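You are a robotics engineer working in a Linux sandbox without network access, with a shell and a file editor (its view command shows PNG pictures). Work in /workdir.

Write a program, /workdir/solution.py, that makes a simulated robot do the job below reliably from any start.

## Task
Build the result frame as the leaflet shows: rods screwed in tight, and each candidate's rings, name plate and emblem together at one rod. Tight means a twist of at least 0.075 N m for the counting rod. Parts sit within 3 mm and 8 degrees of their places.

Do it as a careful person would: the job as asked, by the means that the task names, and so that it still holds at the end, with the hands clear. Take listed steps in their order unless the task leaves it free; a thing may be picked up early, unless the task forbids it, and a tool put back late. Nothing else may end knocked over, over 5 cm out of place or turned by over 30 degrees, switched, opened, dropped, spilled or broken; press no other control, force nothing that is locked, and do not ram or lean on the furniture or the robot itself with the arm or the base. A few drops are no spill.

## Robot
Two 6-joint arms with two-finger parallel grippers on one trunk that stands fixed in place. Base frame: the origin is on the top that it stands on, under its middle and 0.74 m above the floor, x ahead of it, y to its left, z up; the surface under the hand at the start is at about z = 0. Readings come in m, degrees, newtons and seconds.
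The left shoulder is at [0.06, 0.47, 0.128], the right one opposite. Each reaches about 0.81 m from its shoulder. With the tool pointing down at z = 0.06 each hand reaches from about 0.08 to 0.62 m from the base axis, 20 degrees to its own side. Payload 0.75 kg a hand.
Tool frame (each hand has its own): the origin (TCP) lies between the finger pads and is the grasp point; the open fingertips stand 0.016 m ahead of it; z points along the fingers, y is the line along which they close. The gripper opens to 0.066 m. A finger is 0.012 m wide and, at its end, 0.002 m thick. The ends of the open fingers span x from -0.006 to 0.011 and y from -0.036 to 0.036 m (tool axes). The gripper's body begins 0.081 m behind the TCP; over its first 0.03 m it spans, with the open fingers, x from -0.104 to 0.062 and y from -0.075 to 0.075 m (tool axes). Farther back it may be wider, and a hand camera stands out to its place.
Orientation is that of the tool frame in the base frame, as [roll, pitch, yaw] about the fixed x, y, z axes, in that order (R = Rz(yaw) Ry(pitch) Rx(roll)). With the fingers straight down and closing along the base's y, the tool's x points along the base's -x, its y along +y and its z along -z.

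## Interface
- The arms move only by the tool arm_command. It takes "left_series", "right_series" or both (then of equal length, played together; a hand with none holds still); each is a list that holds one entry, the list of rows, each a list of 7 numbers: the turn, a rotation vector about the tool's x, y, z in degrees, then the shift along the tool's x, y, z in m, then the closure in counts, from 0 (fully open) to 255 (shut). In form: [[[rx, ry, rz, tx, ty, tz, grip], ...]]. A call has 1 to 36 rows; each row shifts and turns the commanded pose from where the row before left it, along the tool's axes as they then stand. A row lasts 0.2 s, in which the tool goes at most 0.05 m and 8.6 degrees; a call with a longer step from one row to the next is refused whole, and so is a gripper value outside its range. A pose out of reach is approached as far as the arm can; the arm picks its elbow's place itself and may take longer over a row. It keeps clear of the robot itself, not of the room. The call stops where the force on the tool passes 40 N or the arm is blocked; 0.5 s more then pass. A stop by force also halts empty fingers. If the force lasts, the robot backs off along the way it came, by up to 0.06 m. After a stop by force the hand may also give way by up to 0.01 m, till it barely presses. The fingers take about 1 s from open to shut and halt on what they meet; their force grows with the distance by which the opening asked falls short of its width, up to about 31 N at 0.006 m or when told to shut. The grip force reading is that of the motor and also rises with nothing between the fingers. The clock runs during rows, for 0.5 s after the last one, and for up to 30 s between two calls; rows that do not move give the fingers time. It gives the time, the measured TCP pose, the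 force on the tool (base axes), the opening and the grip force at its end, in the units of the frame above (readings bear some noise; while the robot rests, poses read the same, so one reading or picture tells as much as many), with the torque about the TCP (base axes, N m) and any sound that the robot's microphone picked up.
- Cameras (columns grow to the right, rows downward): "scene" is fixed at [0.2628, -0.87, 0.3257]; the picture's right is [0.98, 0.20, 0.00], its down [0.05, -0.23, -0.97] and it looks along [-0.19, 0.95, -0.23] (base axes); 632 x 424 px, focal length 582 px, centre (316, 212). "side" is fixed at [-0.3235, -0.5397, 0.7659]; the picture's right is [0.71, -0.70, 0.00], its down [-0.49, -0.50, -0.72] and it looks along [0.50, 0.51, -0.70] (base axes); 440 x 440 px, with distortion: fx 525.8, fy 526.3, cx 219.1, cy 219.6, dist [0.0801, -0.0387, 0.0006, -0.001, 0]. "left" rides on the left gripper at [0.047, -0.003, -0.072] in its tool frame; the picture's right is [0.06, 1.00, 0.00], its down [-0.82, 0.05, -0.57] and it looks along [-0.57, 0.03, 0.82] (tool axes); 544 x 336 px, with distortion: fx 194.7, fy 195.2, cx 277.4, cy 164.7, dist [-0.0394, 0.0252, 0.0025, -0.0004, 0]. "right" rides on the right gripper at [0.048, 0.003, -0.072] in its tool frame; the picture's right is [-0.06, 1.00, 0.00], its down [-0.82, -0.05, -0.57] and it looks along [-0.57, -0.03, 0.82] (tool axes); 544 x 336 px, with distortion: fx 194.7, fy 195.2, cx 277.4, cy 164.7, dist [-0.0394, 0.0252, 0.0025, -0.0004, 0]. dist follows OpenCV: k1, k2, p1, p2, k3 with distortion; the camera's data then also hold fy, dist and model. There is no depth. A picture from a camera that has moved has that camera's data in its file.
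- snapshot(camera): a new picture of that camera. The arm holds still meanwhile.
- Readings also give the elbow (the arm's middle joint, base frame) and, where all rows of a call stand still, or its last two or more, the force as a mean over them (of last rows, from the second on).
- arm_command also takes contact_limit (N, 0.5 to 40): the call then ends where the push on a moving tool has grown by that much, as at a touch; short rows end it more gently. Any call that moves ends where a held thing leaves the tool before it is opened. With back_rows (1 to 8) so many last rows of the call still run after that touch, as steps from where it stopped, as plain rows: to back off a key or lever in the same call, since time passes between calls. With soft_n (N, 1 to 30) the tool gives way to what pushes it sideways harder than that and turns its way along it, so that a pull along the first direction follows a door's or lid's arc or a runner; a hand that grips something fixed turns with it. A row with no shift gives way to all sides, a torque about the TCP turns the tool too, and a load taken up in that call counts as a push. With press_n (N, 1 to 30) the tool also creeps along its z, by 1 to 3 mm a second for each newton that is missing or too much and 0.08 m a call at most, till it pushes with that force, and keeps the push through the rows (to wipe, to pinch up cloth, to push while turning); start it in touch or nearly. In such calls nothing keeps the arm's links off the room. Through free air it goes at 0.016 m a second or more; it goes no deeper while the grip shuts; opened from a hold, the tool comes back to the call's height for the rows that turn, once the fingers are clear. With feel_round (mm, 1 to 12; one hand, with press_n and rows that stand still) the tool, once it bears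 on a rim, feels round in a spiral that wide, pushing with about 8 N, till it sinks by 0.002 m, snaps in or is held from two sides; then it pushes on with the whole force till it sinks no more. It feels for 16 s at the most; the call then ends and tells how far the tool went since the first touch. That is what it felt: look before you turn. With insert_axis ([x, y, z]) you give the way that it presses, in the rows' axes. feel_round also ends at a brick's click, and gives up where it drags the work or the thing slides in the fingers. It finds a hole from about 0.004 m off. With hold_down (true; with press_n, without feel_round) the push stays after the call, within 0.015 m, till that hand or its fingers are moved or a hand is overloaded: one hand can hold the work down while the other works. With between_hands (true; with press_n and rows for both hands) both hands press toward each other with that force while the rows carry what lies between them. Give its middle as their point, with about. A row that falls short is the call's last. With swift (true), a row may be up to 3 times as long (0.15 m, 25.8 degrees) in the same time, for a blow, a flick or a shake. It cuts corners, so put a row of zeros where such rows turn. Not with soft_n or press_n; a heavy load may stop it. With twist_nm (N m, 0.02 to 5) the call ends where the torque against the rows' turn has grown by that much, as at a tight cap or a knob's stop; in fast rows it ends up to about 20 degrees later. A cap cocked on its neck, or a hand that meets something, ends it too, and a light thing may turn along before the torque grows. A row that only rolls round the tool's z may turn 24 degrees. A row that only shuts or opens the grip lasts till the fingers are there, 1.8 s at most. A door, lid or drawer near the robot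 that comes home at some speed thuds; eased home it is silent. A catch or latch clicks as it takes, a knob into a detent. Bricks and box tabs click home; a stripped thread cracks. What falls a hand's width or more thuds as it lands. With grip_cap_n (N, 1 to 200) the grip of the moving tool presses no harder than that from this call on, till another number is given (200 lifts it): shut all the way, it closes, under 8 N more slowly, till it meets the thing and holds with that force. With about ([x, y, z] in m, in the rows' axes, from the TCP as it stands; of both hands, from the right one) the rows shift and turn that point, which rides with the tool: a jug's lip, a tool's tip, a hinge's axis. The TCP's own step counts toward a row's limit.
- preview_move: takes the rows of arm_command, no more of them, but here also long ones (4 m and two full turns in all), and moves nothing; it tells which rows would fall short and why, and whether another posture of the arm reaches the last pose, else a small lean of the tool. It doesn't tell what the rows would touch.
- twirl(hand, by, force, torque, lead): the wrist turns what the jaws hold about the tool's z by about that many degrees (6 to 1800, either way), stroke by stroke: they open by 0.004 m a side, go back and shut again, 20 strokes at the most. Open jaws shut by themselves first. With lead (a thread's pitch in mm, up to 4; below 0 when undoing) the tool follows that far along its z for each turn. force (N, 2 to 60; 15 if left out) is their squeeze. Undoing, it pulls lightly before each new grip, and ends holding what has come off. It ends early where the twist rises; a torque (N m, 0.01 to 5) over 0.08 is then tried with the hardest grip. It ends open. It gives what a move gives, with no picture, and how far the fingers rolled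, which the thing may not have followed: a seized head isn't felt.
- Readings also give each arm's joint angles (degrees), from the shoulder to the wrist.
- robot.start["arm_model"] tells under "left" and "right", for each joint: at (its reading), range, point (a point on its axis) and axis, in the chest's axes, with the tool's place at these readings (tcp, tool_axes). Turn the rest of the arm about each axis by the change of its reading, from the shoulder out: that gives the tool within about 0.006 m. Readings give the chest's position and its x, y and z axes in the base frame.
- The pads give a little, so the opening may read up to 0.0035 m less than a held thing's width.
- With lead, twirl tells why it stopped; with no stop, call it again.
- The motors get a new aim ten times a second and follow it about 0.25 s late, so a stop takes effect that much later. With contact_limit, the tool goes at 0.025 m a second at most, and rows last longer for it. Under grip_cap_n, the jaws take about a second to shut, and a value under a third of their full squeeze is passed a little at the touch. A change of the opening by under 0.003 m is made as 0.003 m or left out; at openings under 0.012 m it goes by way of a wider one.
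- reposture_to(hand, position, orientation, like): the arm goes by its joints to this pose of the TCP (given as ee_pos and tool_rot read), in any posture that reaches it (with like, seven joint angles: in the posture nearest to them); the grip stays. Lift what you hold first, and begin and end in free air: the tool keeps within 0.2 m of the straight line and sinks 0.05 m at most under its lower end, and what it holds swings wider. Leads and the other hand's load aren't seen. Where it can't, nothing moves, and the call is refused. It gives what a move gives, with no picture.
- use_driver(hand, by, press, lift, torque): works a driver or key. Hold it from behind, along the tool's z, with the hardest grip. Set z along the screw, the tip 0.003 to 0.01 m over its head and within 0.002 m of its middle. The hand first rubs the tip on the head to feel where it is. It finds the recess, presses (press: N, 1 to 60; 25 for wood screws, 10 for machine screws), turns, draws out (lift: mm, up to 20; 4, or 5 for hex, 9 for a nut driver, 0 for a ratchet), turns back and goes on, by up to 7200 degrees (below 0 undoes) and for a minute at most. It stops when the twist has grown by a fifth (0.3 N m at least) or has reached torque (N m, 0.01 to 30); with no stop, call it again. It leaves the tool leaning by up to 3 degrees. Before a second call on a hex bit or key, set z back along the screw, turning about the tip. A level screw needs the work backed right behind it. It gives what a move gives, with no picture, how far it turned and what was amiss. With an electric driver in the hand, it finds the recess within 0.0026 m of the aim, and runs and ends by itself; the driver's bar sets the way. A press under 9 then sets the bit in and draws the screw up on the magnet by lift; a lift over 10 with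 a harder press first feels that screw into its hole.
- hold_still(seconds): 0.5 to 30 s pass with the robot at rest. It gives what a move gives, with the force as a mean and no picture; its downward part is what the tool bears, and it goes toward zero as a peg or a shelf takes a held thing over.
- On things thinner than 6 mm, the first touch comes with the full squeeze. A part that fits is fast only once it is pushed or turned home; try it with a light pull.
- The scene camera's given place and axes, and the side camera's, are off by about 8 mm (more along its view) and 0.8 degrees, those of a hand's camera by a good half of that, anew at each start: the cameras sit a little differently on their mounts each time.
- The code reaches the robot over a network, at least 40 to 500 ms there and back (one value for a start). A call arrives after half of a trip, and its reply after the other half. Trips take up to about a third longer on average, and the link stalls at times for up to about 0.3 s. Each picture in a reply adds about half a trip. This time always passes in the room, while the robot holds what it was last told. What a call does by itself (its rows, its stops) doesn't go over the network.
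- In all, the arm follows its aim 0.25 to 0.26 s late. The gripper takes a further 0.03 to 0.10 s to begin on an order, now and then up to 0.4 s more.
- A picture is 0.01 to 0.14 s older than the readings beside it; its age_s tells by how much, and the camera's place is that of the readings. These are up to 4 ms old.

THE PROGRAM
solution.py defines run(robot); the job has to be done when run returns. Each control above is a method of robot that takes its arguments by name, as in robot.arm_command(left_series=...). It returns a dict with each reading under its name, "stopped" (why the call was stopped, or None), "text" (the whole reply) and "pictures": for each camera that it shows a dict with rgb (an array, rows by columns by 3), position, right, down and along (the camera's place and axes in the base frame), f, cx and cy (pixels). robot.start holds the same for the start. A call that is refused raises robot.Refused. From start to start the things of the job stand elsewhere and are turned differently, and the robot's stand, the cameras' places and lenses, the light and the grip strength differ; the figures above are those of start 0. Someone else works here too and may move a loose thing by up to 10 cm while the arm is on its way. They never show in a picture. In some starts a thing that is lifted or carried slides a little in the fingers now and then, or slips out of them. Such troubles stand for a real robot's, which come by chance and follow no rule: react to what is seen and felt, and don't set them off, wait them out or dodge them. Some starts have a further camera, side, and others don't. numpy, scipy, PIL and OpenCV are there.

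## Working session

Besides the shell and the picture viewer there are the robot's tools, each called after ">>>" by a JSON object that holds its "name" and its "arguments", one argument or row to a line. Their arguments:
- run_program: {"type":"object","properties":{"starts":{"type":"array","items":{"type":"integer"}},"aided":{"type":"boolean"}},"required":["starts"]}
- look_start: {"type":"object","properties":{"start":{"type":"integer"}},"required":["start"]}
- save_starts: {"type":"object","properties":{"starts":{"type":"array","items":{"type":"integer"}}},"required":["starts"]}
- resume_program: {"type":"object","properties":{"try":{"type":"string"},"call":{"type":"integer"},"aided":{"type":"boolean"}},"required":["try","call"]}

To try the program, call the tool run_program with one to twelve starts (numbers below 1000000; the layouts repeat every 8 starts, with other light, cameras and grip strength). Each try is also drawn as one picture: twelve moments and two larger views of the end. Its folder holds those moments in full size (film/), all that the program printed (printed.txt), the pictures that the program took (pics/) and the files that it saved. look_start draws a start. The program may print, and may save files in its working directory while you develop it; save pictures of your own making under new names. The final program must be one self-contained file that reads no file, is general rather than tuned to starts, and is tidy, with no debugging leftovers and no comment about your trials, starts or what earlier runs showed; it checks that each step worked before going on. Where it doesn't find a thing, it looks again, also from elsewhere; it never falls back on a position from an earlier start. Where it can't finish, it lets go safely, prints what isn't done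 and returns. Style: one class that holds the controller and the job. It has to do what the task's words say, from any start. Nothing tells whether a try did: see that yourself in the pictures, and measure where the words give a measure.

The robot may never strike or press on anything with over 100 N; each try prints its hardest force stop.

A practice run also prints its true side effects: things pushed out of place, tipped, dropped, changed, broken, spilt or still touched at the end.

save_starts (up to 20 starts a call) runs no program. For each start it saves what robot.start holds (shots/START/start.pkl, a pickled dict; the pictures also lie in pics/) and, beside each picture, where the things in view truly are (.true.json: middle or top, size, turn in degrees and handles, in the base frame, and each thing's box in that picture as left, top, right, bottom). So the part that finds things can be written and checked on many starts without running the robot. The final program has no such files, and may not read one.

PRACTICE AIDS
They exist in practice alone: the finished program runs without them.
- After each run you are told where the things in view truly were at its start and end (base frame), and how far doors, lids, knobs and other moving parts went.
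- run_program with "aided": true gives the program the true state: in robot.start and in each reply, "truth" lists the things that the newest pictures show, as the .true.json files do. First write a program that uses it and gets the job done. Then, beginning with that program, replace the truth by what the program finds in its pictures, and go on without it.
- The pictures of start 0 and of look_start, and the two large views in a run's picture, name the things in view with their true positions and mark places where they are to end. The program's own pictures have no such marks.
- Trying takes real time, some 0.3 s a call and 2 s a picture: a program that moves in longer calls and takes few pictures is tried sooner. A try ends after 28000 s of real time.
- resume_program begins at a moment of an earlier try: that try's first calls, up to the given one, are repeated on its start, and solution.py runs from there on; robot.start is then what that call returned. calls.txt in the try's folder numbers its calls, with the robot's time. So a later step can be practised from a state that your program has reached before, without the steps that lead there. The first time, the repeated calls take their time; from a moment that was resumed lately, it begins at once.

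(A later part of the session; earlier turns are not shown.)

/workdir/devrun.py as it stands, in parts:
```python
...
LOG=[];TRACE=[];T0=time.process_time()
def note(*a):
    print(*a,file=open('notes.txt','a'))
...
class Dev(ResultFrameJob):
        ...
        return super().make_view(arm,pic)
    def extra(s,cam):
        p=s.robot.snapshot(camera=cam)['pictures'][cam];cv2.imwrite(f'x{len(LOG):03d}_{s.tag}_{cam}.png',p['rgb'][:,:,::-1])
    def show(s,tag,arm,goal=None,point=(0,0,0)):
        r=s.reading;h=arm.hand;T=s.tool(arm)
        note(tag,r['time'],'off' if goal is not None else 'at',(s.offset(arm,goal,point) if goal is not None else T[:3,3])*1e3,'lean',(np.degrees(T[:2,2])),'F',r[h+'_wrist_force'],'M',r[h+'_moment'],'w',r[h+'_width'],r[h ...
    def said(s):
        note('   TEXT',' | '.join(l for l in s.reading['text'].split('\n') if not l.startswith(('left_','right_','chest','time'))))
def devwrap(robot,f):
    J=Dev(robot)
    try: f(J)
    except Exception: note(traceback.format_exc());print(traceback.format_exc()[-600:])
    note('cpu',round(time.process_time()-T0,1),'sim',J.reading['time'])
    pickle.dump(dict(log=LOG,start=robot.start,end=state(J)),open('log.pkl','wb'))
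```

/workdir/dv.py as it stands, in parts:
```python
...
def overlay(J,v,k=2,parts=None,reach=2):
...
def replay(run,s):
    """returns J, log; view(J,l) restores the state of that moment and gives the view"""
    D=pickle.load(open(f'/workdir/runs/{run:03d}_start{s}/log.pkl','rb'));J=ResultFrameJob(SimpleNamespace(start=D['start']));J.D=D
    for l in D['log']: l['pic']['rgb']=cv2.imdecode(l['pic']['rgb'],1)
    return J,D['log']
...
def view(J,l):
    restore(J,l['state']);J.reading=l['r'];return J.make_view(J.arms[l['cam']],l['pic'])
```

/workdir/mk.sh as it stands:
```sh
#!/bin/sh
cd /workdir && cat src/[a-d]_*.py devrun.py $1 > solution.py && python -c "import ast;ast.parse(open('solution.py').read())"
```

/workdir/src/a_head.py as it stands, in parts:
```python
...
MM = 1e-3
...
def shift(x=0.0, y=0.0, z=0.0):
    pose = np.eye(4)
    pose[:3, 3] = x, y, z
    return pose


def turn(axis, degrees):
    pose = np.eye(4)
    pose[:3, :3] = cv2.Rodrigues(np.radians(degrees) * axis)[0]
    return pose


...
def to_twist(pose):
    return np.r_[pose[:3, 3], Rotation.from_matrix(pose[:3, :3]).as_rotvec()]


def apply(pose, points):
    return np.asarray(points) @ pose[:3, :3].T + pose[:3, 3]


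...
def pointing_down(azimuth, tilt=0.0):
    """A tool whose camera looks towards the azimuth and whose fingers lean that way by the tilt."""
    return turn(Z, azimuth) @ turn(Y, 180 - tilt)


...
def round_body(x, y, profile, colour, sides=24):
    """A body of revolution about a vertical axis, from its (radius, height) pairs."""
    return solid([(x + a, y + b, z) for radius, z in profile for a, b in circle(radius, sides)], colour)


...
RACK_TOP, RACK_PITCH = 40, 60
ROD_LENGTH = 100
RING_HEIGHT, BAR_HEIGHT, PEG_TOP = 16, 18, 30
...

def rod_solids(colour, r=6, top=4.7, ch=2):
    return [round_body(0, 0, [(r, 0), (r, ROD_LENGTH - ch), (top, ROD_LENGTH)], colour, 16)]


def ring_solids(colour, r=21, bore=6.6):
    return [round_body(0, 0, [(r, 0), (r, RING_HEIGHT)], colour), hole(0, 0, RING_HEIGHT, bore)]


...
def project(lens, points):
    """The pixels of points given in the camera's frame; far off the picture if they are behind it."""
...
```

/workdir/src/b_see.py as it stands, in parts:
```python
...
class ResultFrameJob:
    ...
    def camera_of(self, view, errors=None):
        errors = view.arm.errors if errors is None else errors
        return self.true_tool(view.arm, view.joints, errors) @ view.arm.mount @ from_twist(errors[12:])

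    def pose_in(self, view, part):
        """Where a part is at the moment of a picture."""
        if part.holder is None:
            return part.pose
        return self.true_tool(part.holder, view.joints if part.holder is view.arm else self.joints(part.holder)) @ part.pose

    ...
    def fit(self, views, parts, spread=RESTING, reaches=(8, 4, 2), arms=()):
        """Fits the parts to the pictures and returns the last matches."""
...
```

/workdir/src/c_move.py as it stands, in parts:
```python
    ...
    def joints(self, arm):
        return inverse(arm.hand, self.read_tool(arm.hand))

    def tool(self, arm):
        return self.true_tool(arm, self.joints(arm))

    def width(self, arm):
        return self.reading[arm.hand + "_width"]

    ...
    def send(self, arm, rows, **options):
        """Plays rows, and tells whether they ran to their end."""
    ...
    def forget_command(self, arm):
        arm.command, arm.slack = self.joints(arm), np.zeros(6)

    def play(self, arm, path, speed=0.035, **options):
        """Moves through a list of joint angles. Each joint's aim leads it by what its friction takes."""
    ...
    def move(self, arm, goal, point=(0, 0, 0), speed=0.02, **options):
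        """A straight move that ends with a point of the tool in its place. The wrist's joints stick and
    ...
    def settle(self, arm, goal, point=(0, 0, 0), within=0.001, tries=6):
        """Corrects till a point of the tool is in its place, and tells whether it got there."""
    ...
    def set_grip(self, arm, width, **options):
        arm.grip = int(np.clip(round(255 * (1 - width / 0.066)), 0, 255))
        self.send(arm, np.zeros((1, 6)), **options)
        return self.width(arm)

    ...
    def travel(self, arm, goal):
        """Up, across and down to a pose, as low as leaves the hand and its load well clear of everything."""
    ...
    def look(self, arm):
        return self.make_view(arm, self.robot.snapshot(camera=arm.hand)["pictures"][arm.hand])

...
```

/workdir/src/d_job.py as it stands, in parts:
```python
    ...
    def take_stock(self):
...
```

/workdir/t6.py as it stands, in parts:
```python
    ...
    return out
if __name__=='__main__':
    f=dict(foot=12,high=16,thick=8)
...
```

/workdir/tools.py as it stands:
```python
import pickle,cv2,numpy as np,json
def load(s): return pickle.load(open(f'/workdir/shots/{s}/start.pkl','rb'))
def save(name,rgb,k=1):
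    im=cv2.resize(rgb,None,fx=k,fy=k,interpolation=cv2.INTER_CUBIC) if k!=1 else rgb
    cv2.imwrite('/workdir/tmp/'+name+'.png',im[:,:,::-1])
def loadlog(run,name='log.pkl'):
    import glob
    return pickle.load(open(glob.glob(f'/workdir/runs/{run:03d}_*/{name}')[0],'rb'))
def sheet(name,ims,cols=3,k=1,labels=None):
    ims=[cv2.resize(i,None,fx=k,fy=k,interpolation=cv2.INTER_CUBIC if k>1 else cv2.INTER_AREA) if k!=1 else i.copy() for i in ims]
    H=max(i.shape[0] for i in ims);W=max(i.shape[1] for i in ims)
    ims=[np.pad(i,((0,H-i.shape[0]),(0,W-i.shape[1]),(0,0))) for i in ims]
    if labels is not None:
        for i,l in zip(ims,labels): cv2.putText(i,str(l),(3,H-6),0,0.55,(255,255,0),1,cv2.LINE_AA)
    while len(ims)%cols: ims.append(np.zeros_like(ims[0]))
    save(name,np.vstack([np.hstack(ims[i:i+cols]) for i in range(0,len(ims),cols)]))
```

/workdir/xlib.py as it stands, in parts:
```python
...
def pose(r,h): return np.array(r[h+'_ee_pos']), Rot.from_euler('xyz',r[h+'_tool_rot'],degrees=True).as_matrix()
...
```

View /workdir/tmp/a.png

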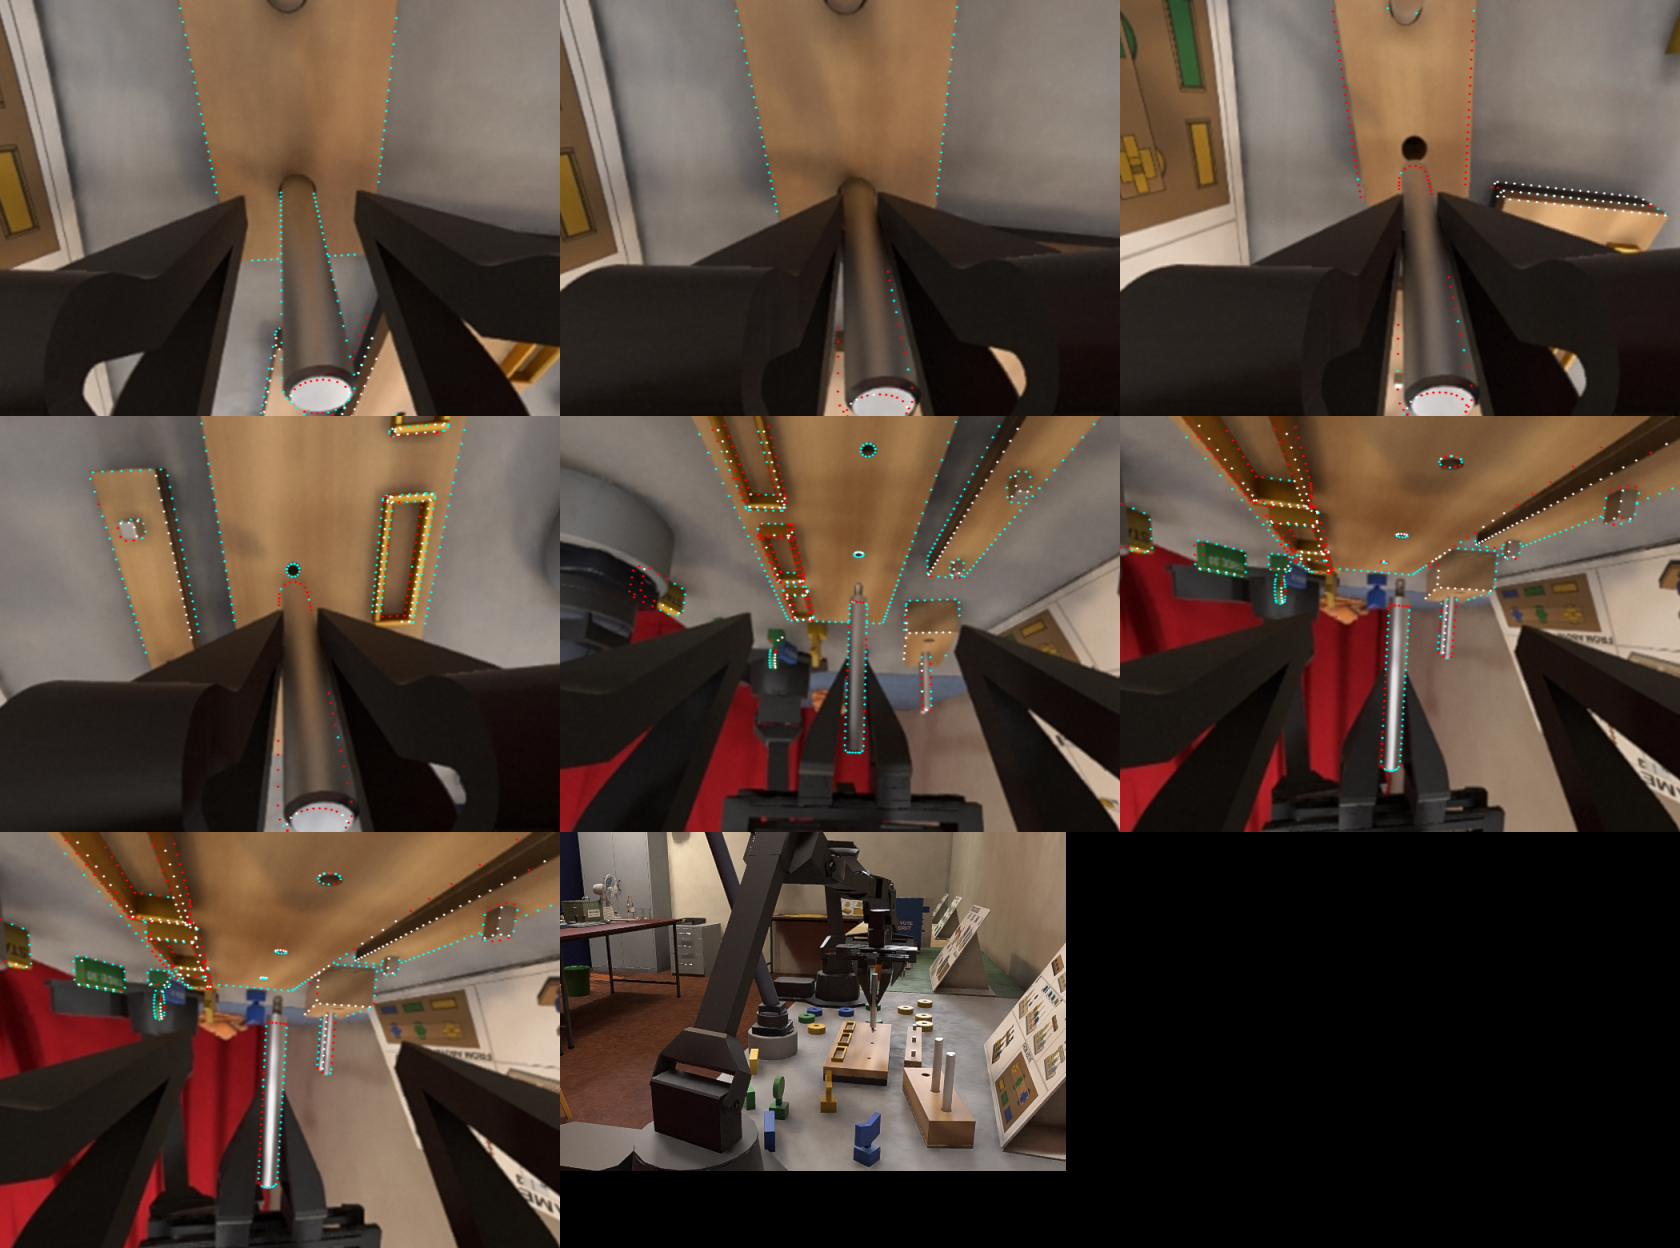

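```bash
cd /workdir && python - <<'E'
from dv import *
ims=[]
for s in(0,3):
  J,L=replay(7,s)
  for i in(19,20):
    v=view(J,L[i]);rod=J.rods[0];M=J.fit([v],[rod],np.array([.002,.0005,.002,.01,.01,1e-5]),(3,2,2))
    T=inv(J.camera_of(v))@J.pose_in(v,rod)
    xs,zs=np.meshgrid(np.arange(-12,12,.08),np.arange(15,-22,-.08));P=np.dstack([xs,0*xs,zs])*MM
    im=cv2.remap(v.rgb,project(v.arm.lens,apply(T,P)).astype('f4'),None,cv2.INTER_CUBIC);im=(255*(im/255.)**.7).astype('u1')
    for z in range(-20,15,2): y=int((15-z)/.08);cv2.line(im,(0,y),(30 if z%10==0 else 12,y),(0,255,255),1)
    for x in(-6,-3,3,6): cv2.line(im,(int((x+12)/.08),0),(int((x+12)/.08),20),(0,255,255),1);cv2.line(im,(int((x+12)/.08),440),(int((x+12)/.08),462),(0,255,255),1)
    ims.append(im)
sheet('a',ims,4)
E
```

```text
(no output)
```

View /workdir/tmp/a.png

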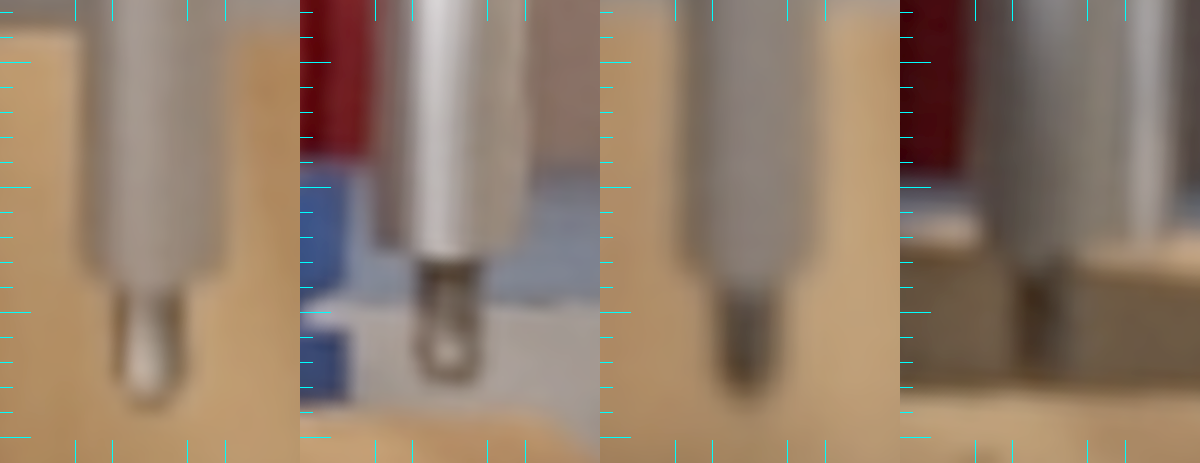

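```bash
cd /workdir
python - <<'E'
s=open('src/a_head.py').read()
s=s.replace("ROD_LENGTH = 100","ROD_LENGTH, STUD_LENGTH = 105, 12")
a=s.index('def rod_solids');b=s.index('def ring_solids')
s=s[:a]+'''def rod_solids(colour):
    return [round_body(0, 0, [(6, 0), (6, ROD_LENGTH - 1.4), (4.7, ROD_LENGTH)], colour, 16),
            round_body(0, 0, [(1.8, -STUD_LENGTH), (2.8, 2 - STUD_LENGTH), (2.8, 0)], colour, 12)]


'''+s[b:]
open('src/a_head.py','w').write(s)
s=open('devrun.py').read()
s=s.replace("    def extra(","""    def play(s,arm,path,*a,**k):
        q0,c0,s0=s.joints(arm),arm.command,arm.slack;r=super().play(arm,path,*a,**k)
        TRACE.append((arm.hand,q0,c0,s0,path[-1],arm.command,arm.slack,s.joints(arm),r,len(path)));return r
    def extra(""").replace("dict(log=LOG,","dict(log=LOG,trace=TRACE,")
open('devrun.py','w').write(s)
E
cat > x2.py <<'E'
def exp(J):
    J.take_stock();note('missing',[p.name for p in J.parts if p.pose is None],J.reading['time'])
    a=J.arms['right'];L=J.arms['left'];rod=J.rods[0]
    G=shift(0,0,(ROD_LENGTH-45)*MM)@pointing_down(90)
    pick=rod.pose@G;up=shift(0,0,.085)@pick
    J.set_grip(a,.034);J.travel(a,up);J.settle(a,up)
    J.move(a,pick);J.settle(a,pick,within=.0007);J.show('at',a,pick);J.set_grip(a,0);J.show('shut',a,pick)
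    rod.pose,rod.holder,a.load=inv(G),a,rod
    up=shift(0,0,.05)@pick;J.move(a,up);J.show('lift',a,up);J.look(a)
    hole=J.base.pose@shift(.02,0,.03);seat=hole@inv(rod.pose);tip=apply(rod.pose,[0,0,-.012])
    at=lambda h:shift(0,0,h)@seat
    J.travel(a,at(.035));J.look(a)
    side=shift(*apply(hole,[0,.15,.07]))@pointing_down(-85,55)
    note(J.travel(L,side))
    J.move(a,at(.015),tip);note(J.settle(a,at(.015),tip,.0006));J.show('hover',a,seat,tip);J.look(L)
    for h in(.008,.004,0):
        J.move(a,at(h),tip,speed=.004);J.show(f'to {h}',a,seat,tip);J.said()
    J.look(L)
    J.set_grip(a,.024);J.show('open',a,seat,tip);J.look(L)
    J.reading=J.robot.hold_still(seconds=2);J.look(L);J.look(a)
    for i in range(4):
        J.reading=J.robot.twirl(hand='right',by=900,force=15,torque=.1,lead=1);J.show('twirl',a,seat,tip);J.said();J.look(L)
        if J.reading['stopped']: break
    note(J.reading.keys())
    J.forget_command(a);J.set_grip(a,.03);J.move(a,shift(0,0,.09)@J.tool(a));J.look(a);J.look(L)
def run(robot): devwrap(robot,exp)
E
./mk.sh x2.py
```

```text
(no output)
```

>>> {"name": "run_program", "arguments": {
  "starts": [0,3]
}}

```text
start 0: the program ran to its end; ended at 111 s after 62 calls; force stops 0; side effects: none; picture: runs/008_start0/film.png
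truly, at the start (base frame, m): frame base middle [0.18, 0.013, 0.019], turned -89.0 degrees; vote ring middle [0.306, 0.227, 0.008], turned -76.0 degrees; vote ring middle [0.306, 0.299, 0.008], turned -100.0 degrees; vote ring middle [0.26, 0.369, 0.008], turned -105.0 degrees; vote ring middle [0.313, 0.455, 0.008], turned -73.0 degrees; vote ring middle [0.061, 0.147, 0.008], turned -91.0 degrees; name plate middle [-0.007, -0.097, 0.015], turned -74.0 degrees; star emblem middle [0.154, -0.224, 0.032], turned -78.0 degrees; vote ring middle [0.187, 0.228, 0.008], turned -57.0 degrees; vote ring middle [0.173, 0.385, 0.008], turned -88.0 degrees; vote ring middle [0.019, 0.228, 0.008], turned -87.0 degrees; name plate middle [0.025, -0.231, 0.015], turned -56.0 degrees; tree emblem middle [0.087, -0.261, 0.031], turned -91.0 degrees; vote ring middle [0.026, 0.294, 0.008], turned -114.0 degrees; vote ring middle [0.108, 0.31, 0.008], turned -80.0 degrees; name plate middle [0.094, -0.331, 0.015], turned -73.0 degrees
truly, at the end (base frame, m): frame base middle [0.18, 0.013, 0.019], turned -89.0 degrees; vote ring middle [0.306, 0.227, 0.008], turned -76.0 degrees; vote ring middle [0.306, 0.299, 0.008], turned -100.0 degrees; vote ring middle [0.26, 0.369, 0.008], turned -105.0 degrees; vote ring middle [0.313, 0.455, 0.008], turned -73.0 degrees; vote ring middle [0.061, 0.147, 0.008], turned -91.0 degrees; name plate middle [-0.007, -0.097, 0.015], turned -74.0 degrees; star emblem middle [0.154, -0.224, 0.032], turned -78.0 degrees; vote ring middle [0.187, 0.228, 0.008], turned -57.0 degrees; vote ring middle [0.173, 0.385, 0.008], turned -88.0 degrees; vote ring middle [0.019, 0.228, 0.008], turned -87.0 degrees; name plate middle [0.025, -0.231, 0.015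], turned -56.0 degrees; tree emblem middle [0.087, -0.261, 0.031], turned -91.0 degrees; vote ring middle [0.026, 0.294, 0.008], turned -114.0 degrees; vote ring middle [0.108, 0.31, 0.008], turned -80.0 degrees; name plate middle [0.094, -0.331, 0.015], turned -73.0 degrees

start 3: the program ran to its end; ended at 150 s after 63 calls; force stops 0; side effects: none; picture: runs/008_start3/film.png
truly, at the start (base frame, m): frame base middle [0.151, 0.031, 0.019], turned -83.0 degrees; vote ring middle [0.273, 0.214, 0.008], turned -107.0 degrees; vote ring middle [0.303, 0.297, 0.008], turned -77.0 degrees; vote ring middle [0.319, 0.367, 0.008], turned -86.0 degrees; vote ring middle [0.259, 0.473, 0.008], turned -100.0 degrees; vote ring middle [0.176, 0.217, 0.008], turned -80.0 degrees; name plate middle [0.04, -0.189, 0.015], turned -126.0 degrees; star emblem middle [0.106, -0.205, 0.032], turned -103.0 degrees; vote ring middle [0.225, 0.295, 0.008], turned -118.0 degrees; vote ring middle [0.217, 0.386, 0.008], turned -78.0 degrees; vote ring middle [0.03, 0.092, 0.008], turned -55.0 degrees; name plate middle [0.051, -0.282, 0.015], turned -53.0 degrees; tree emblem middle [0.16, -0.25, 0.031], turned -121.0 degrees; vote ring middle [-0.005, 0.171, 0.008], turned -87.0 degrees; vote ring middle [-0.001, 0.28, 0.008], turned -113.0 degrees; name plate middle [-0.011, -0.261, 0.015], turned -86.0 degrees
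truly, at the end (base frame, m): frame base middle [0.151, 0.031, 0.019], turned -83.0 degrees; vote ring middle [0.273, 0.214, 0.008], turned -107.0 degrees; vote ring middle [0.303, 0.297, 0.008], turned -77.0 degrees; vote ring middle [0.319, 0.367, 0.008], turned -86.0 degrees; vote ring middle [0.259, 0.473, 0.008], turned -100.0 degrees; vote ring middle [0.176, 0.217, 0.008], turned -80.0 degrees; name plate middle [0.04, -0.189, 0.015], turned -126.0 degrees; star emblem middle [0.106, -0.205, 0.032], turned -103.0 degrees; vote ring middle [0.225, 0.295, 0.008], turned -118.0 degrees; vote ring middle [0.217, 0.386, 0.008], turned -78.0 degrees; vote ring middle [0.03, 0.092, 0.008], turned -55.0 degrees; name plate middle [0.051, -0.282, 0.015], turned -53.0 degrees; tree emblem middle [0.16, -0.25, 0.031], turned -121.0 degrees; vote ring middle [-0.005, 0.171, 0.008], turned -87.0 degrees; vote ring middle [-0.001, 0.28, 0.008], turned -113.0 degrees; name plate middle [-0.011, -0.261, 0.015], turned -86.0 degrees
```

```bash
cd /workdir && cut -c1-330 runs/008_start0/notes.txt; cut -c1-250 runs/008_start3/notes.txt | grep -v dict_keys
```

```text
missing ['yellow star'] 52.7
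at 79.5 off [-0.27 -0.43 -0.82] lean [-0.09 -0.35] F [5.0, 5.7, -0.4] M [0.0, 0.04, -0.08] w 0.0339 0.1 
shut 80.8 off [-0.6  -0.73 -0.84] lean [-0.08 -0.45] F [3.8, 4.5, -0.8] M [0.04, -0.01, -0.08] w 0.0105 31.3 
lift 82.2 off [-0.91  0.24 -1.96] lean [ 0.02 -0.37] F [-0.1, -0.6, -4.0] M [0.02, -0.03, -0.02] w 0.0105 31.5 
True
True
hover 94.3 off [-0.54 -0.16 15.39] lean [ 0.26 -0.14] F [-0.5, 0.3, -3.0] M [-0.12, 0.02, 0.0] w 0.0105 30.8 
to 0.008 96.8 off [ 0.43  0.61 11.02] lean [0.28 0.06] F [-1.1, -0.7, 2.3] M [-0.09, -0.04, 0.06] w 0.0105 31.6 
   TEXT right joints allow a turn about the tool's z of: [190.0, -160.0]
to 0.004 98.1 off [ 1.42  3.79 10.53] lean [0.51 0.85] F [-0.2, 0.4, 8.7] M [0.15, 0.03, 0.06] w 0.0105 30.5 
   TEXT right joints allow a turn about the tool's z of: [190.0, -160.0]
to 0 99.5 off [ 1.4  4.6 10.2] lean [0.63 1.35] F [1.2, 6.5, 17.0] M [-0.01, 0.16, 0.01] w 0.0105 31.4 
   TEXT right joints allow a turn about the tool's z of: [190.0, -160.0]
open 100.8 off [-0.01 -3.04 -5.51] lean [ 0.19 -0.84] F [1.3, 1.5, 2.4] M [0.01, 0.06, 0.07] w 0.0245 0.0 
twirl 106.9 off [-0.98 -4.12 -8.57] lean [-0.11 -1.03] F [0.8, 3.3, 2.4] M [-0.05, 0.06, 0.03] w 0.0 21.6 the jaws are shut, and hold nothing
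   TEXT fingers rolled: 0.0 | strokes: 0 | stopped: the jaws are shut, and hold nothing
dict_keys(['stopped', 'text', 'time', 'left_ee_pos', 'left_tool_rot', 'left_wrist_force', 'left_mean force', 'left_moment', 'left_width', 'left_grasp_force', 'left_joint angles', 'left_elbow', 'right_ee_pos', 'right_tool_rot', 'right_wrist_force', 'right_mean force', 'right_moment', 'right_width', 'right_grasp_force', 'right_joi
cpu 18.2 sim 110.3
missing [] 51.5
at 77.1 off [ 0.33 -0.   -0.04] lean [-0.03 -0.19] F [-0.3, 1.4, 2.3] M [-0.04, 0.1, -0.02] w 0.0341 0.1 
shut 78.3 off [-0.27 -0.19 -1.72] lean [-0.28 -0.45] F [0.1, -0.8, 0.9] M [0.1, -0.03, -0.1] w 0.0105 33.3 
lift 79.8 off [-0.96 -1.02 -1.68] lean [-0.15 -0.43] F [0.9, -0.5, -4.6] M [0.07, 0.01, 0.03] w 0.0105 32.8 
True
False
hover 94.9 off [ 0.5  -0.48 15.02] lean [0.6  0.02] F [3.3, 13.2, 0.1] M [-0.09, 0.08, 0.06] w 0.0105 33.2 
to 0.008 96.9 off [ 0.03 -1.29 10.92] lean [ 0.62 -0.08] F [1.3, 1.9, 1.9] M [-0.07, 0.09, 0.03] w 0.0105 32.8 
   TEXT right joints allow a turn about the tool's z of: [190.0, -150.0]
to 0.004 98.2 off [-0.22 -1.98  6.08] lean [-0.13 -0.42] F [-0.1, 0.0, 6.8] M [-0.2, -0.12, 0.0] w 0.0105 32.7 
   TEXT right joints allow a turn about the tool's z of: [190.0, -150.0]
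to 0 99.5 off [-0.19 -1.13  5.87] lean [-0.13  0.09] F [-0.1, -1.0, 14.3] M [-0.35, 0.0, 0.01] w 0.0107 32.7 
   TEXT right joints allow a turn about the tool's z of: [190.0, -150.0]
open 100.8 off [ 0.51  2.2  -1.04] lean [-0.1  0.5] F [1.2, 1.3, 3.2] M [-0.11, 0.0, 0.08] w 0.0237 0.0 
twirl 147.8 off [ 0.34 -2.28 -3.33] lean [ 0.2  -0.75] F [0.6, 1.2, 0.5] M [0.12, 0.07, 0.02] w 0.0594 0.0 the twist at the wrist rose to the torque asked for
   TEXT fingers rolled: 170.0 | strokes: 4 | stopped: the twist at the wrist rose to the torque asked for
cpu 18.6 sim 149.3
```

```bash
cd /workdir && python - <<'E'
from dv import *
ims=[]
for s in(0,3):
  J,L=replay(8,s)
  for l in L[15:]:
    v=view(J,l)
    if l['cam']=='left': ims.append(cv2.resize(v.rgb[:230,190:370],None,fx=1.6,fy=1.6,interpolation=cv2.INTER_CUBIC))
sheet('a',ims,6)
E
```

```text
(no output)
```

View /workdir/tmp/a.png

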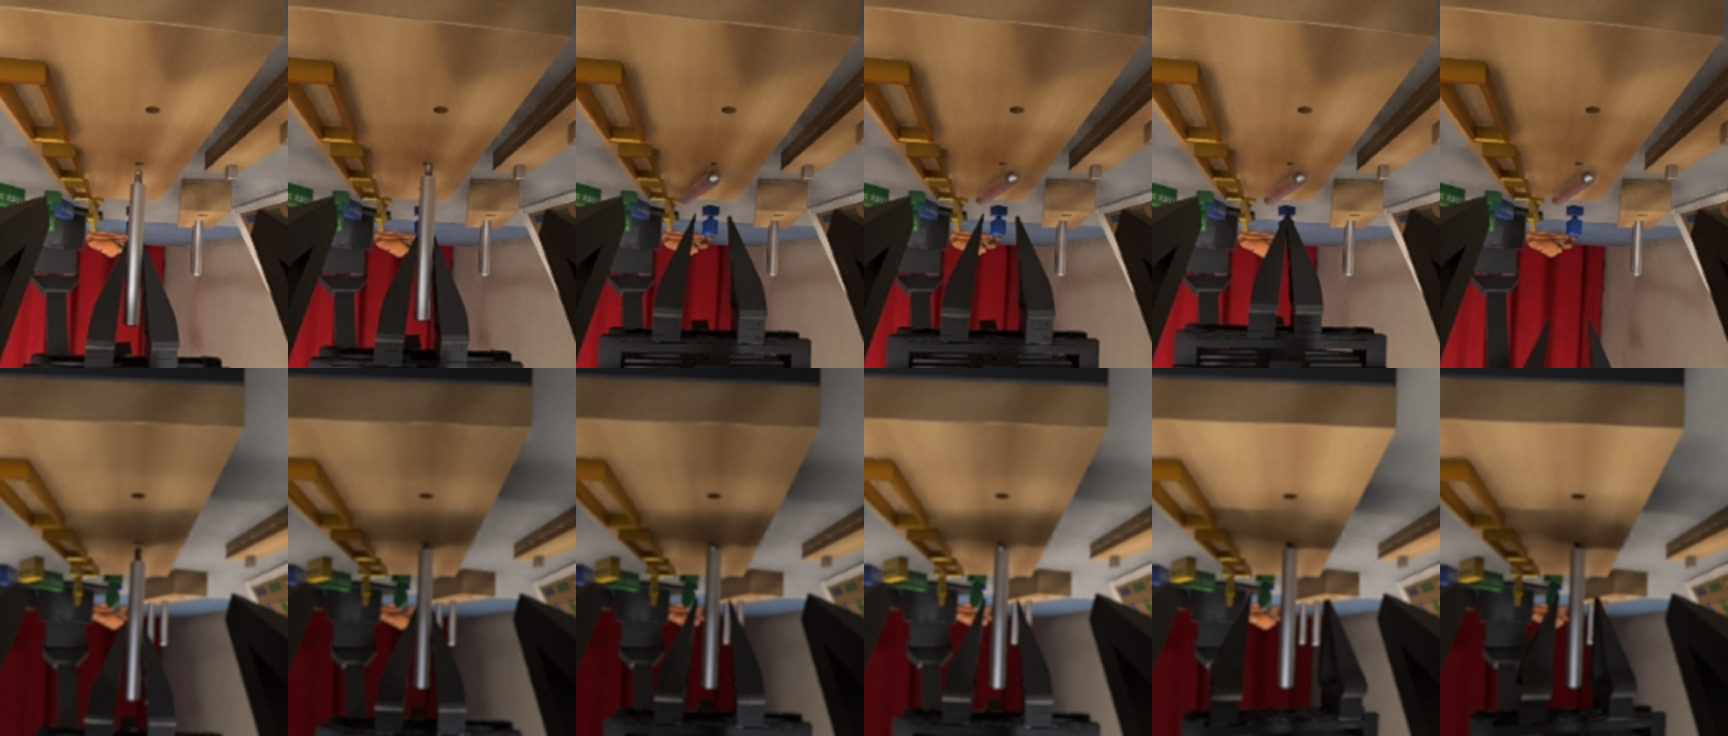

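```bash
cd /workdir && python - <<'E'
from dv import *
ims=[]
for s in(0,3):
  J,L=replay(8,s)
  for i,l in enumerate(L):
    if l['cam']!='left' or i<15 or (s==0 and i>17):continue
    v=view(J,l);rod=J.rods[0];b0=J.base.pose;J.fit([v],[J.base],np.array([.002,.002,.001,.003,.003,.01]),(3,2));hole=J.base.pose@shift(.02,0,.03)
    bel=inv(hole)@J.pose_in(v,rod)
    T=inv(J.camera_of(v))@hole
    xs,zs=np.meshgrid(np.arange(-12,12,.1),np.r_[np.arange(125,95,-.1),np.arange(25,-8,-.1)]);P=np.dstack([xs,0*xs,zs])*MM
    im=cv2.remap(v.rgb,project(v.arm.lens,apply(T,P)).astype('f4'),None,cv2.INTER_CUBIC);im=(255*(im/255.)**.7).astype('u1')
    for y,z in enumerate(zs[:,0]):
        if abs(z/2-round(z/2))<.01: cv2.line(im,(0,y),(30 if round(z)%10==0 else 12,y),(0,255,255),1)
    for x in(-6,0,6): cv2.line(im,(int((x+12)/.1),0),(int((x+12)/.1),20),(0,255,255),1);cv2.line(im,(int((x+12)/.1),610),(int((x+12)/.1),630),(0,255,255),1)
    ims.append(im);print(s,i,(to_twist(inv(b0)@J.base.pose)*1e3).round(1),'belief',(to_twist(bel)*1e3).round(1))
sheet('a',ims,8,.85)
E
grep -A12 -i twirl runs/008_start3/calls.txt | head -5
```

```text
0 16 [-0.2  0.1 -0.   0.7  0.3  0.3] belief [-0.5 -0.2 15.4 -3.2 -4.9 -2.1]
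0 17 [-0.2  0.2  0.   0.7  0.3  0.1] belief [  1.5   4.1  10.2  22.6 -11.8  -5.7]
3 16 [-0.3 -1.7  1.4 -0.2 -0.5  0.8] belief [ 0.6  1.2 13.6 -0.6 -9.8 -4.3]
3 17 [-0.2 -1.8  1.3  0.1  0.3  1.7] belief [-0.1  0.7  4.6  1.7  1.7 -9.1]
3 18 [-0.2 -1.7  1.3  0.3  0.4  2.5] belief [  0.9   3.7  -2.3   8.5   0.3 -10.4]
3 19 [-0.2 -1.7  1.3  0.2  0.6  2.2] belief [  0.9   3.6  -2.3   8.7   0.2 -10.1]
3 21 [-0.3 -1.9  1.3  0.1 -0.9  0.7] belief [   0.4   -0.2   -4.7   -4.2   18.9 2852.1]
3 23 [-0.3 -1.9  1.3  0.2 -1.   0.5] belief [  -0.2   -2.    -4.5   -3.6   29.2 2852.5]
59 147.8 s twirl
60 148.0 s snapshot
61 149.3 s arm_command
62 149.4 s snapshot
63 149.6 s snapshot
```

View /workdir/tmp/a.png

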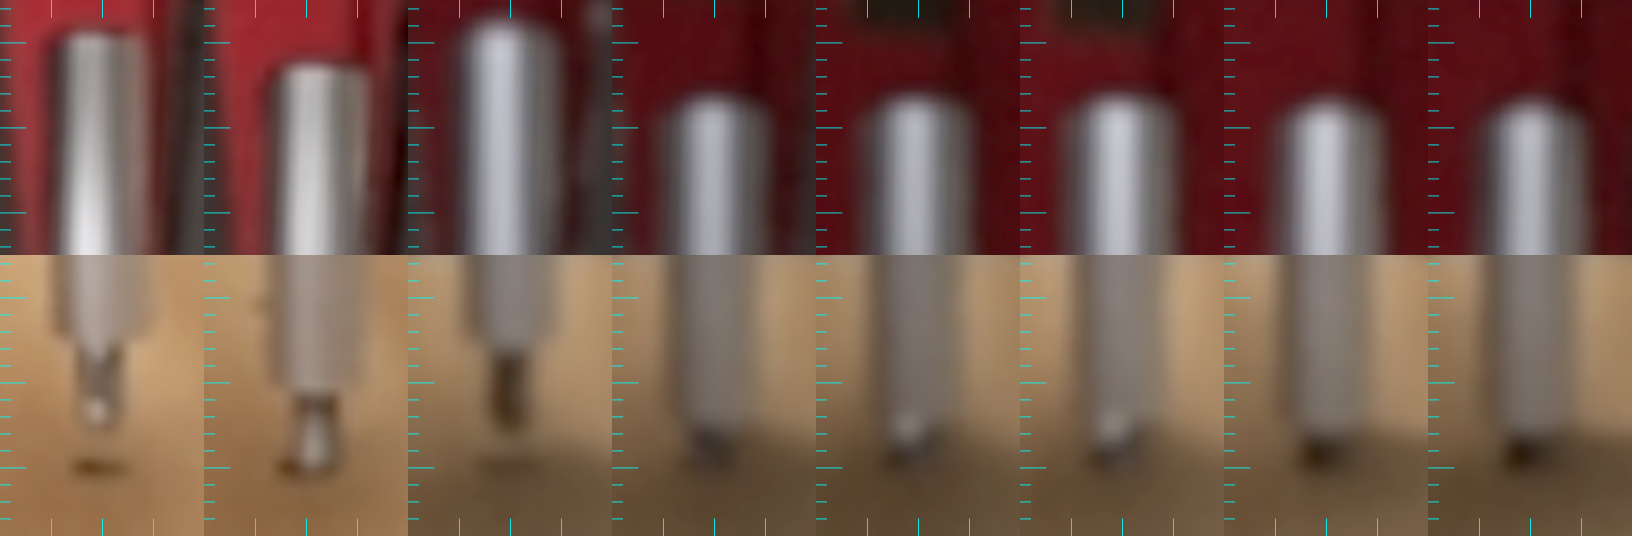

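```bash
cd /workdir
cat >> devrun.py <<'E'
def resumed(robot,f,path,index):
    """restore the state stored with picture `index` of an earlier try"""
    D=pickle.load(open('/workdir/runs/'+path+'/log.pkl','rb'));now=robot.start
    class P:
        start=D['start']
        def __getattr__(s,k): return getattr(robot,k)
    def g(J):
        st=D['log'][index]['state'] if index is not None else D['end']
        for h,(e,w) in st['arms'].items(): J.arms[h].errors,J.arms[h].lens.white=e,w
        for p,(pose,h,done) in zip(J.parts,st['parts']):
            p.pose,p.holder,p.done=pose,h and J.arms[h],done
            if h: J.arms[h].load=p
        J.reading=robot.hold_still(seconds=.5)
        for h,a in J.arms.items():
            J.forget_command(a);a.grip=255 if J.reading[h+'_grasp_force']>10 else int(np.clip(round(255*(1-J.width(a)/.066)),0,255))
        f(J)
    devwrap(P(),g)
E
cat > x3.py <<'E'
def exp(J):
    a=J.arms['right'];L=J.arms['left'];rod=J.rods[0]
    hole=J.base.pose@shift(.02,0,.03);rod.holder=a.load=None;rod.pose=hole@shift(0,0,.004)
    for i in range(5):
        T=J.tool(a);seat=hole@shift(0,0,.085)@pointing_down(90)
        J.set_grip(a,.026);J.move(a,seat);J.settle(a,seat,within=.0006);J.show('centred',a,seat);J.look(a)
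        J.reading=J.robot.twirl(hand='right',by=720,force=[8,8,15,15,15][i],torque=[.08,.08,.08,.12,.15][i],lead=1);J.show('twirl',a,seat);J.said();J.look(L);J.forget_command(a)
def run(robot): resumed(robot,exp,'008_start3',20)
E
./mk.sh x3.py; sed -n 54,59p runs/008_start3/calls.txt
```

```text
54 100.8 s arm_command
55 100.9 s snapshot
56 103.6 s hold_still
57 103.8 s snapshot
58 104.0 s snapshot
59 147.8 s twirl
```

>>> {"name": "resume_program", "arguments": {
  "try": "runs/008_start3",
  "call": 58
}}

```text
start 3: the program ran to its end; ended at 274 s after 39 calls; force stops 0; side effects: none; picture: runs/009_start3/film.png
truly, at the start (base frame, m): frame base middle [0.151, 0.031, 0.019], turned -83.0 degrees; vote ring middle [0.273, 0.214, 0.008], turned -107.0 degrees; vote ring middle [0.303, 0.297, 0.008], turned -77.0 degrees; vote ring middle [0.319, 0.367, 0.008], turned -86.0 degrees; vote ring middle [0.259, 0.473, 0.008], turned -100.0 degrees; vote ring middle [0.176, 0.217, 0.008], turned -80.0 degrees; name plate middle [0.04, -0.189, 0.015], turned -126.0 degrees; star emblem middle [0.106, -0.205, 0.032], turned -103.0 degrees; vote ring middle [0.225, 0.295, 0.008], turned -118.0 degrees; vote ring middle [0.217, 0.386, 0.008], turned -78.0 degrees; vote ring middle [0.03, 0.092, 0.008], turned -55.0 degrees; name plate middle [0.051, -0.282, 0.015], turned -53.0 degrees; tree emblem middle [0.16, -0.25, 0.031], turned -121.0 degrees; vote ring middle [-0.005, 0.171, 0.008], turned -87.0 degrees; vote ring middle [-0.001, 0.28, 0.008], turned -113.0 degrees; name plate middle [-0.011, -0.261, 0.015], turned -86.0 degrees
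truly, at the end (base frame, m): frame base middle [0.151, 0.031, 0.019], turned -83.0 degrees; vote ring middle [0.273, 0.214, 0.008], turned -107.0 degrees; vote ring middle [0.303, 0.297, 0.008], turned -77.0 degrees; vote ring middle [0.319, 0.367, 0.008], turned -86.0 degrees; vote ring middle [0.259, 0.473, 0.008], turned -100.0 degrees; vote ring middle [0.176, 0.217, 0.008], turned -80.0 degrees; name plate middle [0.04, -0.189, 0.015], turned -126.0 degrees; star emblem middle [0.106, -0.205, 0.032], turned -103.0 degrees; vote ring middle [0.225, 0.295, 0.008], turned -118.0 degrees; vote ring middle [0.217, 0.386, 0.008], turned -78.0 degrees; vote ring middle [0.03, 0.092, 0.008], turned -55.0 degrees; name plate middle [0.051, -0.282, 0.015], turned -53.0 degrees; tree emblem middle [0.16, -0.25, 0.031], turned -121.0 degrees; vote ring middle [-0.005, 0.171, 0.008], turned -87.0 degrees; vote ring middle [-0.001, 0.28, 0.008], turned -113.0 degrees; name plate middle [-0.011, -0.261, 0.015], turned -86.0 degrees
```

```bash
cd /workdir && ls runs | tail -2; cut -c1-250 runs/009*/notes.txt
```

```text
008_start3
009_start3
centred 112.7 off [-0.5  -0.8  -2.11] lean [-0.29 -0.14] F [2.4, 13.3, -0.3] M [-0.1, -0.01, -0.06] w 0.0267 0.1 
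twirl 127.8 off [-0.17  0.42 -3.61] lean [-0.49  0.42] F [0.1, 6.4, 1.0] M [-0.11, -0.01, 0.0] w 0.0189 0.0 the twist at the wrist rose to the torque asked for
   TEXT fingers rolled: 29.0 | strokes: 2 | stopped: the twist at the wrist rose to the torque asked for
centred 132.8 off [ 0.09 -0.41  0.63] lean [-0.63 -0.5 ] F [-1.4, -1.5, -2.9] M [0.07, 0.02, -0.09] w 0.0259 0.0 
twirl 147.6 off [-0.72 -1.29  0.64] lean [-0.89 -0.42] F [-0.5, -2.1, -0.7] M [0.1, 0.06, -0.06] w 0.019 0.0 the twist at the wrist rose to the torque asked for
   TEXT fingers rolled: 27.0 | strokes: 2 | stopped: the twist at the wrist rose to the torque asked for
centred 153.3 off [-0.19 -0.02 -0.01] lean [-0.14 -0.41] F [0.3, -0.4, -3.8] M [0.02, -0.1, -0.1] w 0.026 0.1 
twirl 167.5 off [ 0.53  1.58 -1.72] lean [-0.1   0.05] F [0.9, 8.3, 1.8] M [-0.07, -0.01, -0.01] w 0.0189 0.0 the twist at the wrist rose to the torque asked for
   TEXT fingers rolled: 20.0 | strokes: 2 | stopped: the twist at the wrist rose to the torque asked for
centred 173.7 off [ 0.3  -0.52  0.49] lean [-0.2  -0.12] F [4.1, 12.2, 0.6] M [0.02, -0.03, 0.0] w 0.0257 0.1 
twirl 187.6 off [-1.1  -1.   -0.62] lean [-0.19 -0.16] F [1.9, 8.3, 1.4] M [-0.1, 0.01, -0.06] w 0.019 0.0 the twist at the wrist rose to the torque asked for
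   TEXT fingers rolled: 14.0 | strokes: 2 | stopped: the twist at the wrist rose to the torque asked for
centred 192.0 off [-0.09  0.08 -0.32] lean [-0.06 -0.3 ] F [-1.3, -7.2, -1.0] M [-0.08, 0.03, -0.13] w 0.026 0.0 
twirl 273.5 off [ 0.44  1.73 -8.24] lean [-1.   -0.52] F [0.8, -1.9, 1.0] M [0.04, 0.08, 0.39] w 0.066 0.0 the twist at the wrist rose to the torque asked for
   TEXT fingers rolled: 171.0 | strokes: 5 | stopped: the twist at the wrist rose to the torque asked for
cpu 0.7 sim 273.5
```

```bash
cd /workdir && cat > rodpic.py <<'E'
from dv import *
def strip(J,v,k=0):
    hole=J.base.pose@shift(.02,k*.085,.03);c=J.camera_of(v);d=apply(inv(hole),c[:3,3]);T=inv(c)@hole@turn(Z,np.degrees(np.arctan2(d[1],d[0]))-90)
    xs,zs=np.meshgrid(np.arange(-12,12,.1),np.r_[np.arange(120,98,-.1),np.arange(16,-6,-.1)]);P=np.dstack([xs,0*xs,zs])*MM
    im=cv2.remap(v.rgb,project(v.arm.lens,apply(T,P)).astype('f4'),None,cv2.INTER_CUBIC);im=(255*(im/255.)**.7).astype('u1')
    for y,z in enumerate(zs[:,0]):
        if abs(z/2-round(z/2))<.01: cv2.line(im,(0,y),(30 if round(z)%10==0 else 12,y),(0,255,255),1)
    for x in(-6,0,6): cv2.line(im,(int((x+12)/.1),0),(int((x+12)/.1),20),(0,255,255),1);cv2.line(im,(int((x+12)/.1),420),(int((x+12)/.1),440),(0,255,255),1)
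    return im
if __name__=='__main__':
    J,L=replay(9,3);ims=[];im2=[]
    for l in L:
        v=view(J,l)
        if l['cam']=='left':
            J.fit([v],[J.base],np.array([.002,.002,.001,.003,.003,.01]),(3,2));ims.append(strip(J,v))
        else: im2.append(cv2.resize(overlay(J,v,2)[140:660,420:700],(240,440)))
    sheet('a',ims+im2,5)
E
python rodpic.py
```

```text
(no output)
```

View /workdir/tmp/a.png

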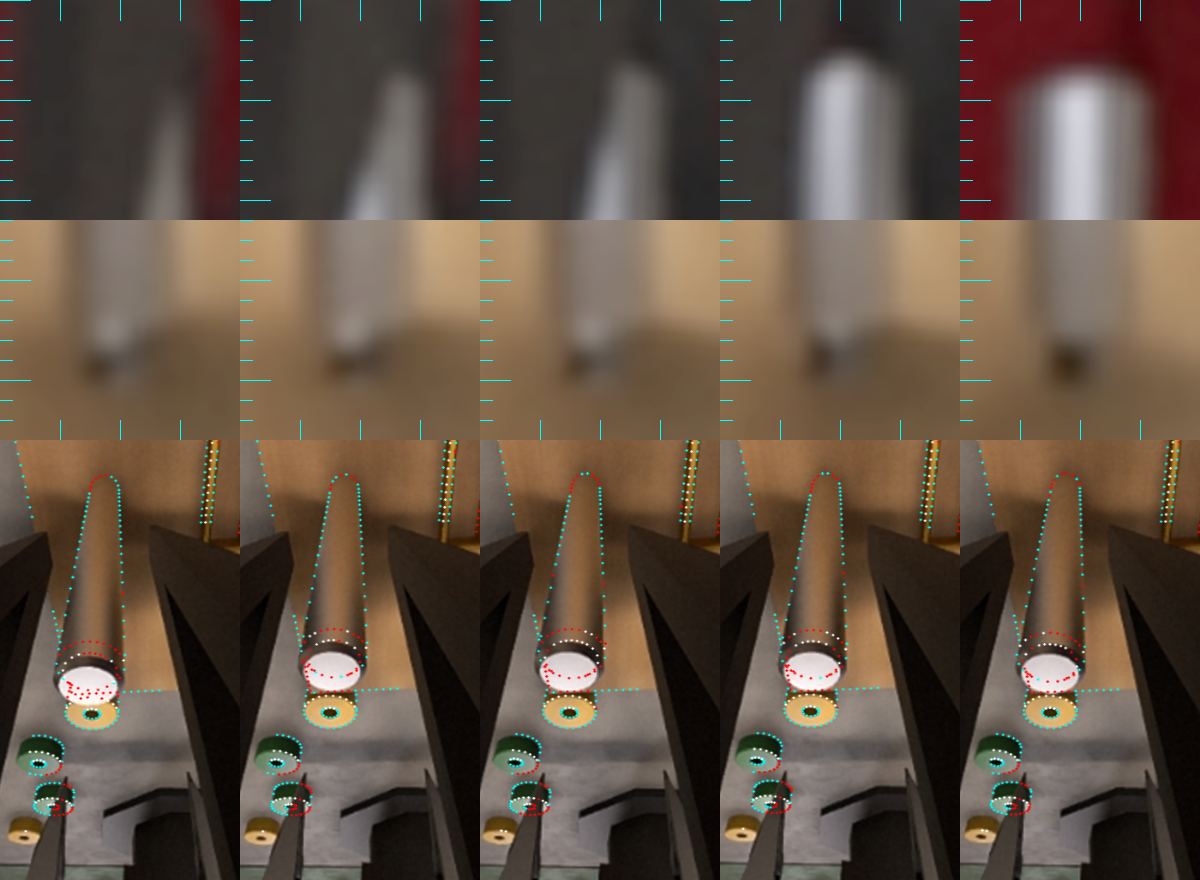

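```bash
cd /workdir && cat > x3.py <<'E'
def exp(J):
    a=J.arms['right'];L=J.arms['left'];rod=J.rods[0]
    hole=J.base.pose@shift(.02,0,.03);rod.holder=a.load=None;rod.pose=hole@shift(0,0,.004)
    def roll(d,n,tag):
        o=[]
        for i in range(n):
            k=int(abs(d)/20)+1;J.send(a,[[0,0,d/k,0,0,0]]*k+[[0]*6]*2);a.command=a.command+np.eye(6)[5]*d;r=J.reading
            o.append(f"{(a.command-J.joints(a))[5]:.2f}/{r['right_moment'][2]:.2f}/{(J.tool(a)[2,3]-.03)*1e3:.1f}")
        note(tag,' '.join(o),r['right_wrist_force'],r['right_width'])
    seat=hole@shift(0,0,.085)@pointing_down(90)
    J.set_grip(a,.026);J.move(a,seat);J.settle(a,seat,within=.0006);J.show('centred',a,seat);note(J.joints(a))
    roll(-30,5,'free back')
    for k in range(4):
        J.set_grip(a,0);roll(30,9,'shut');J.set_grip(a,.022);J.look(L);roll(-90,3,'free back')
    roll(30,5,'free fwd');J.look(a)
    J.set_grip(a,0);T=J.tool(a)
    for i in range(3): J.move(a,shift(0,0,.003)@J.tool(a));J.show('pull',a,T)
    J.look(L)
def run(robot): resumed(robot,exp,'008_start3',20)
E
./mk.sh x3.py
```

```text
(no output)
```

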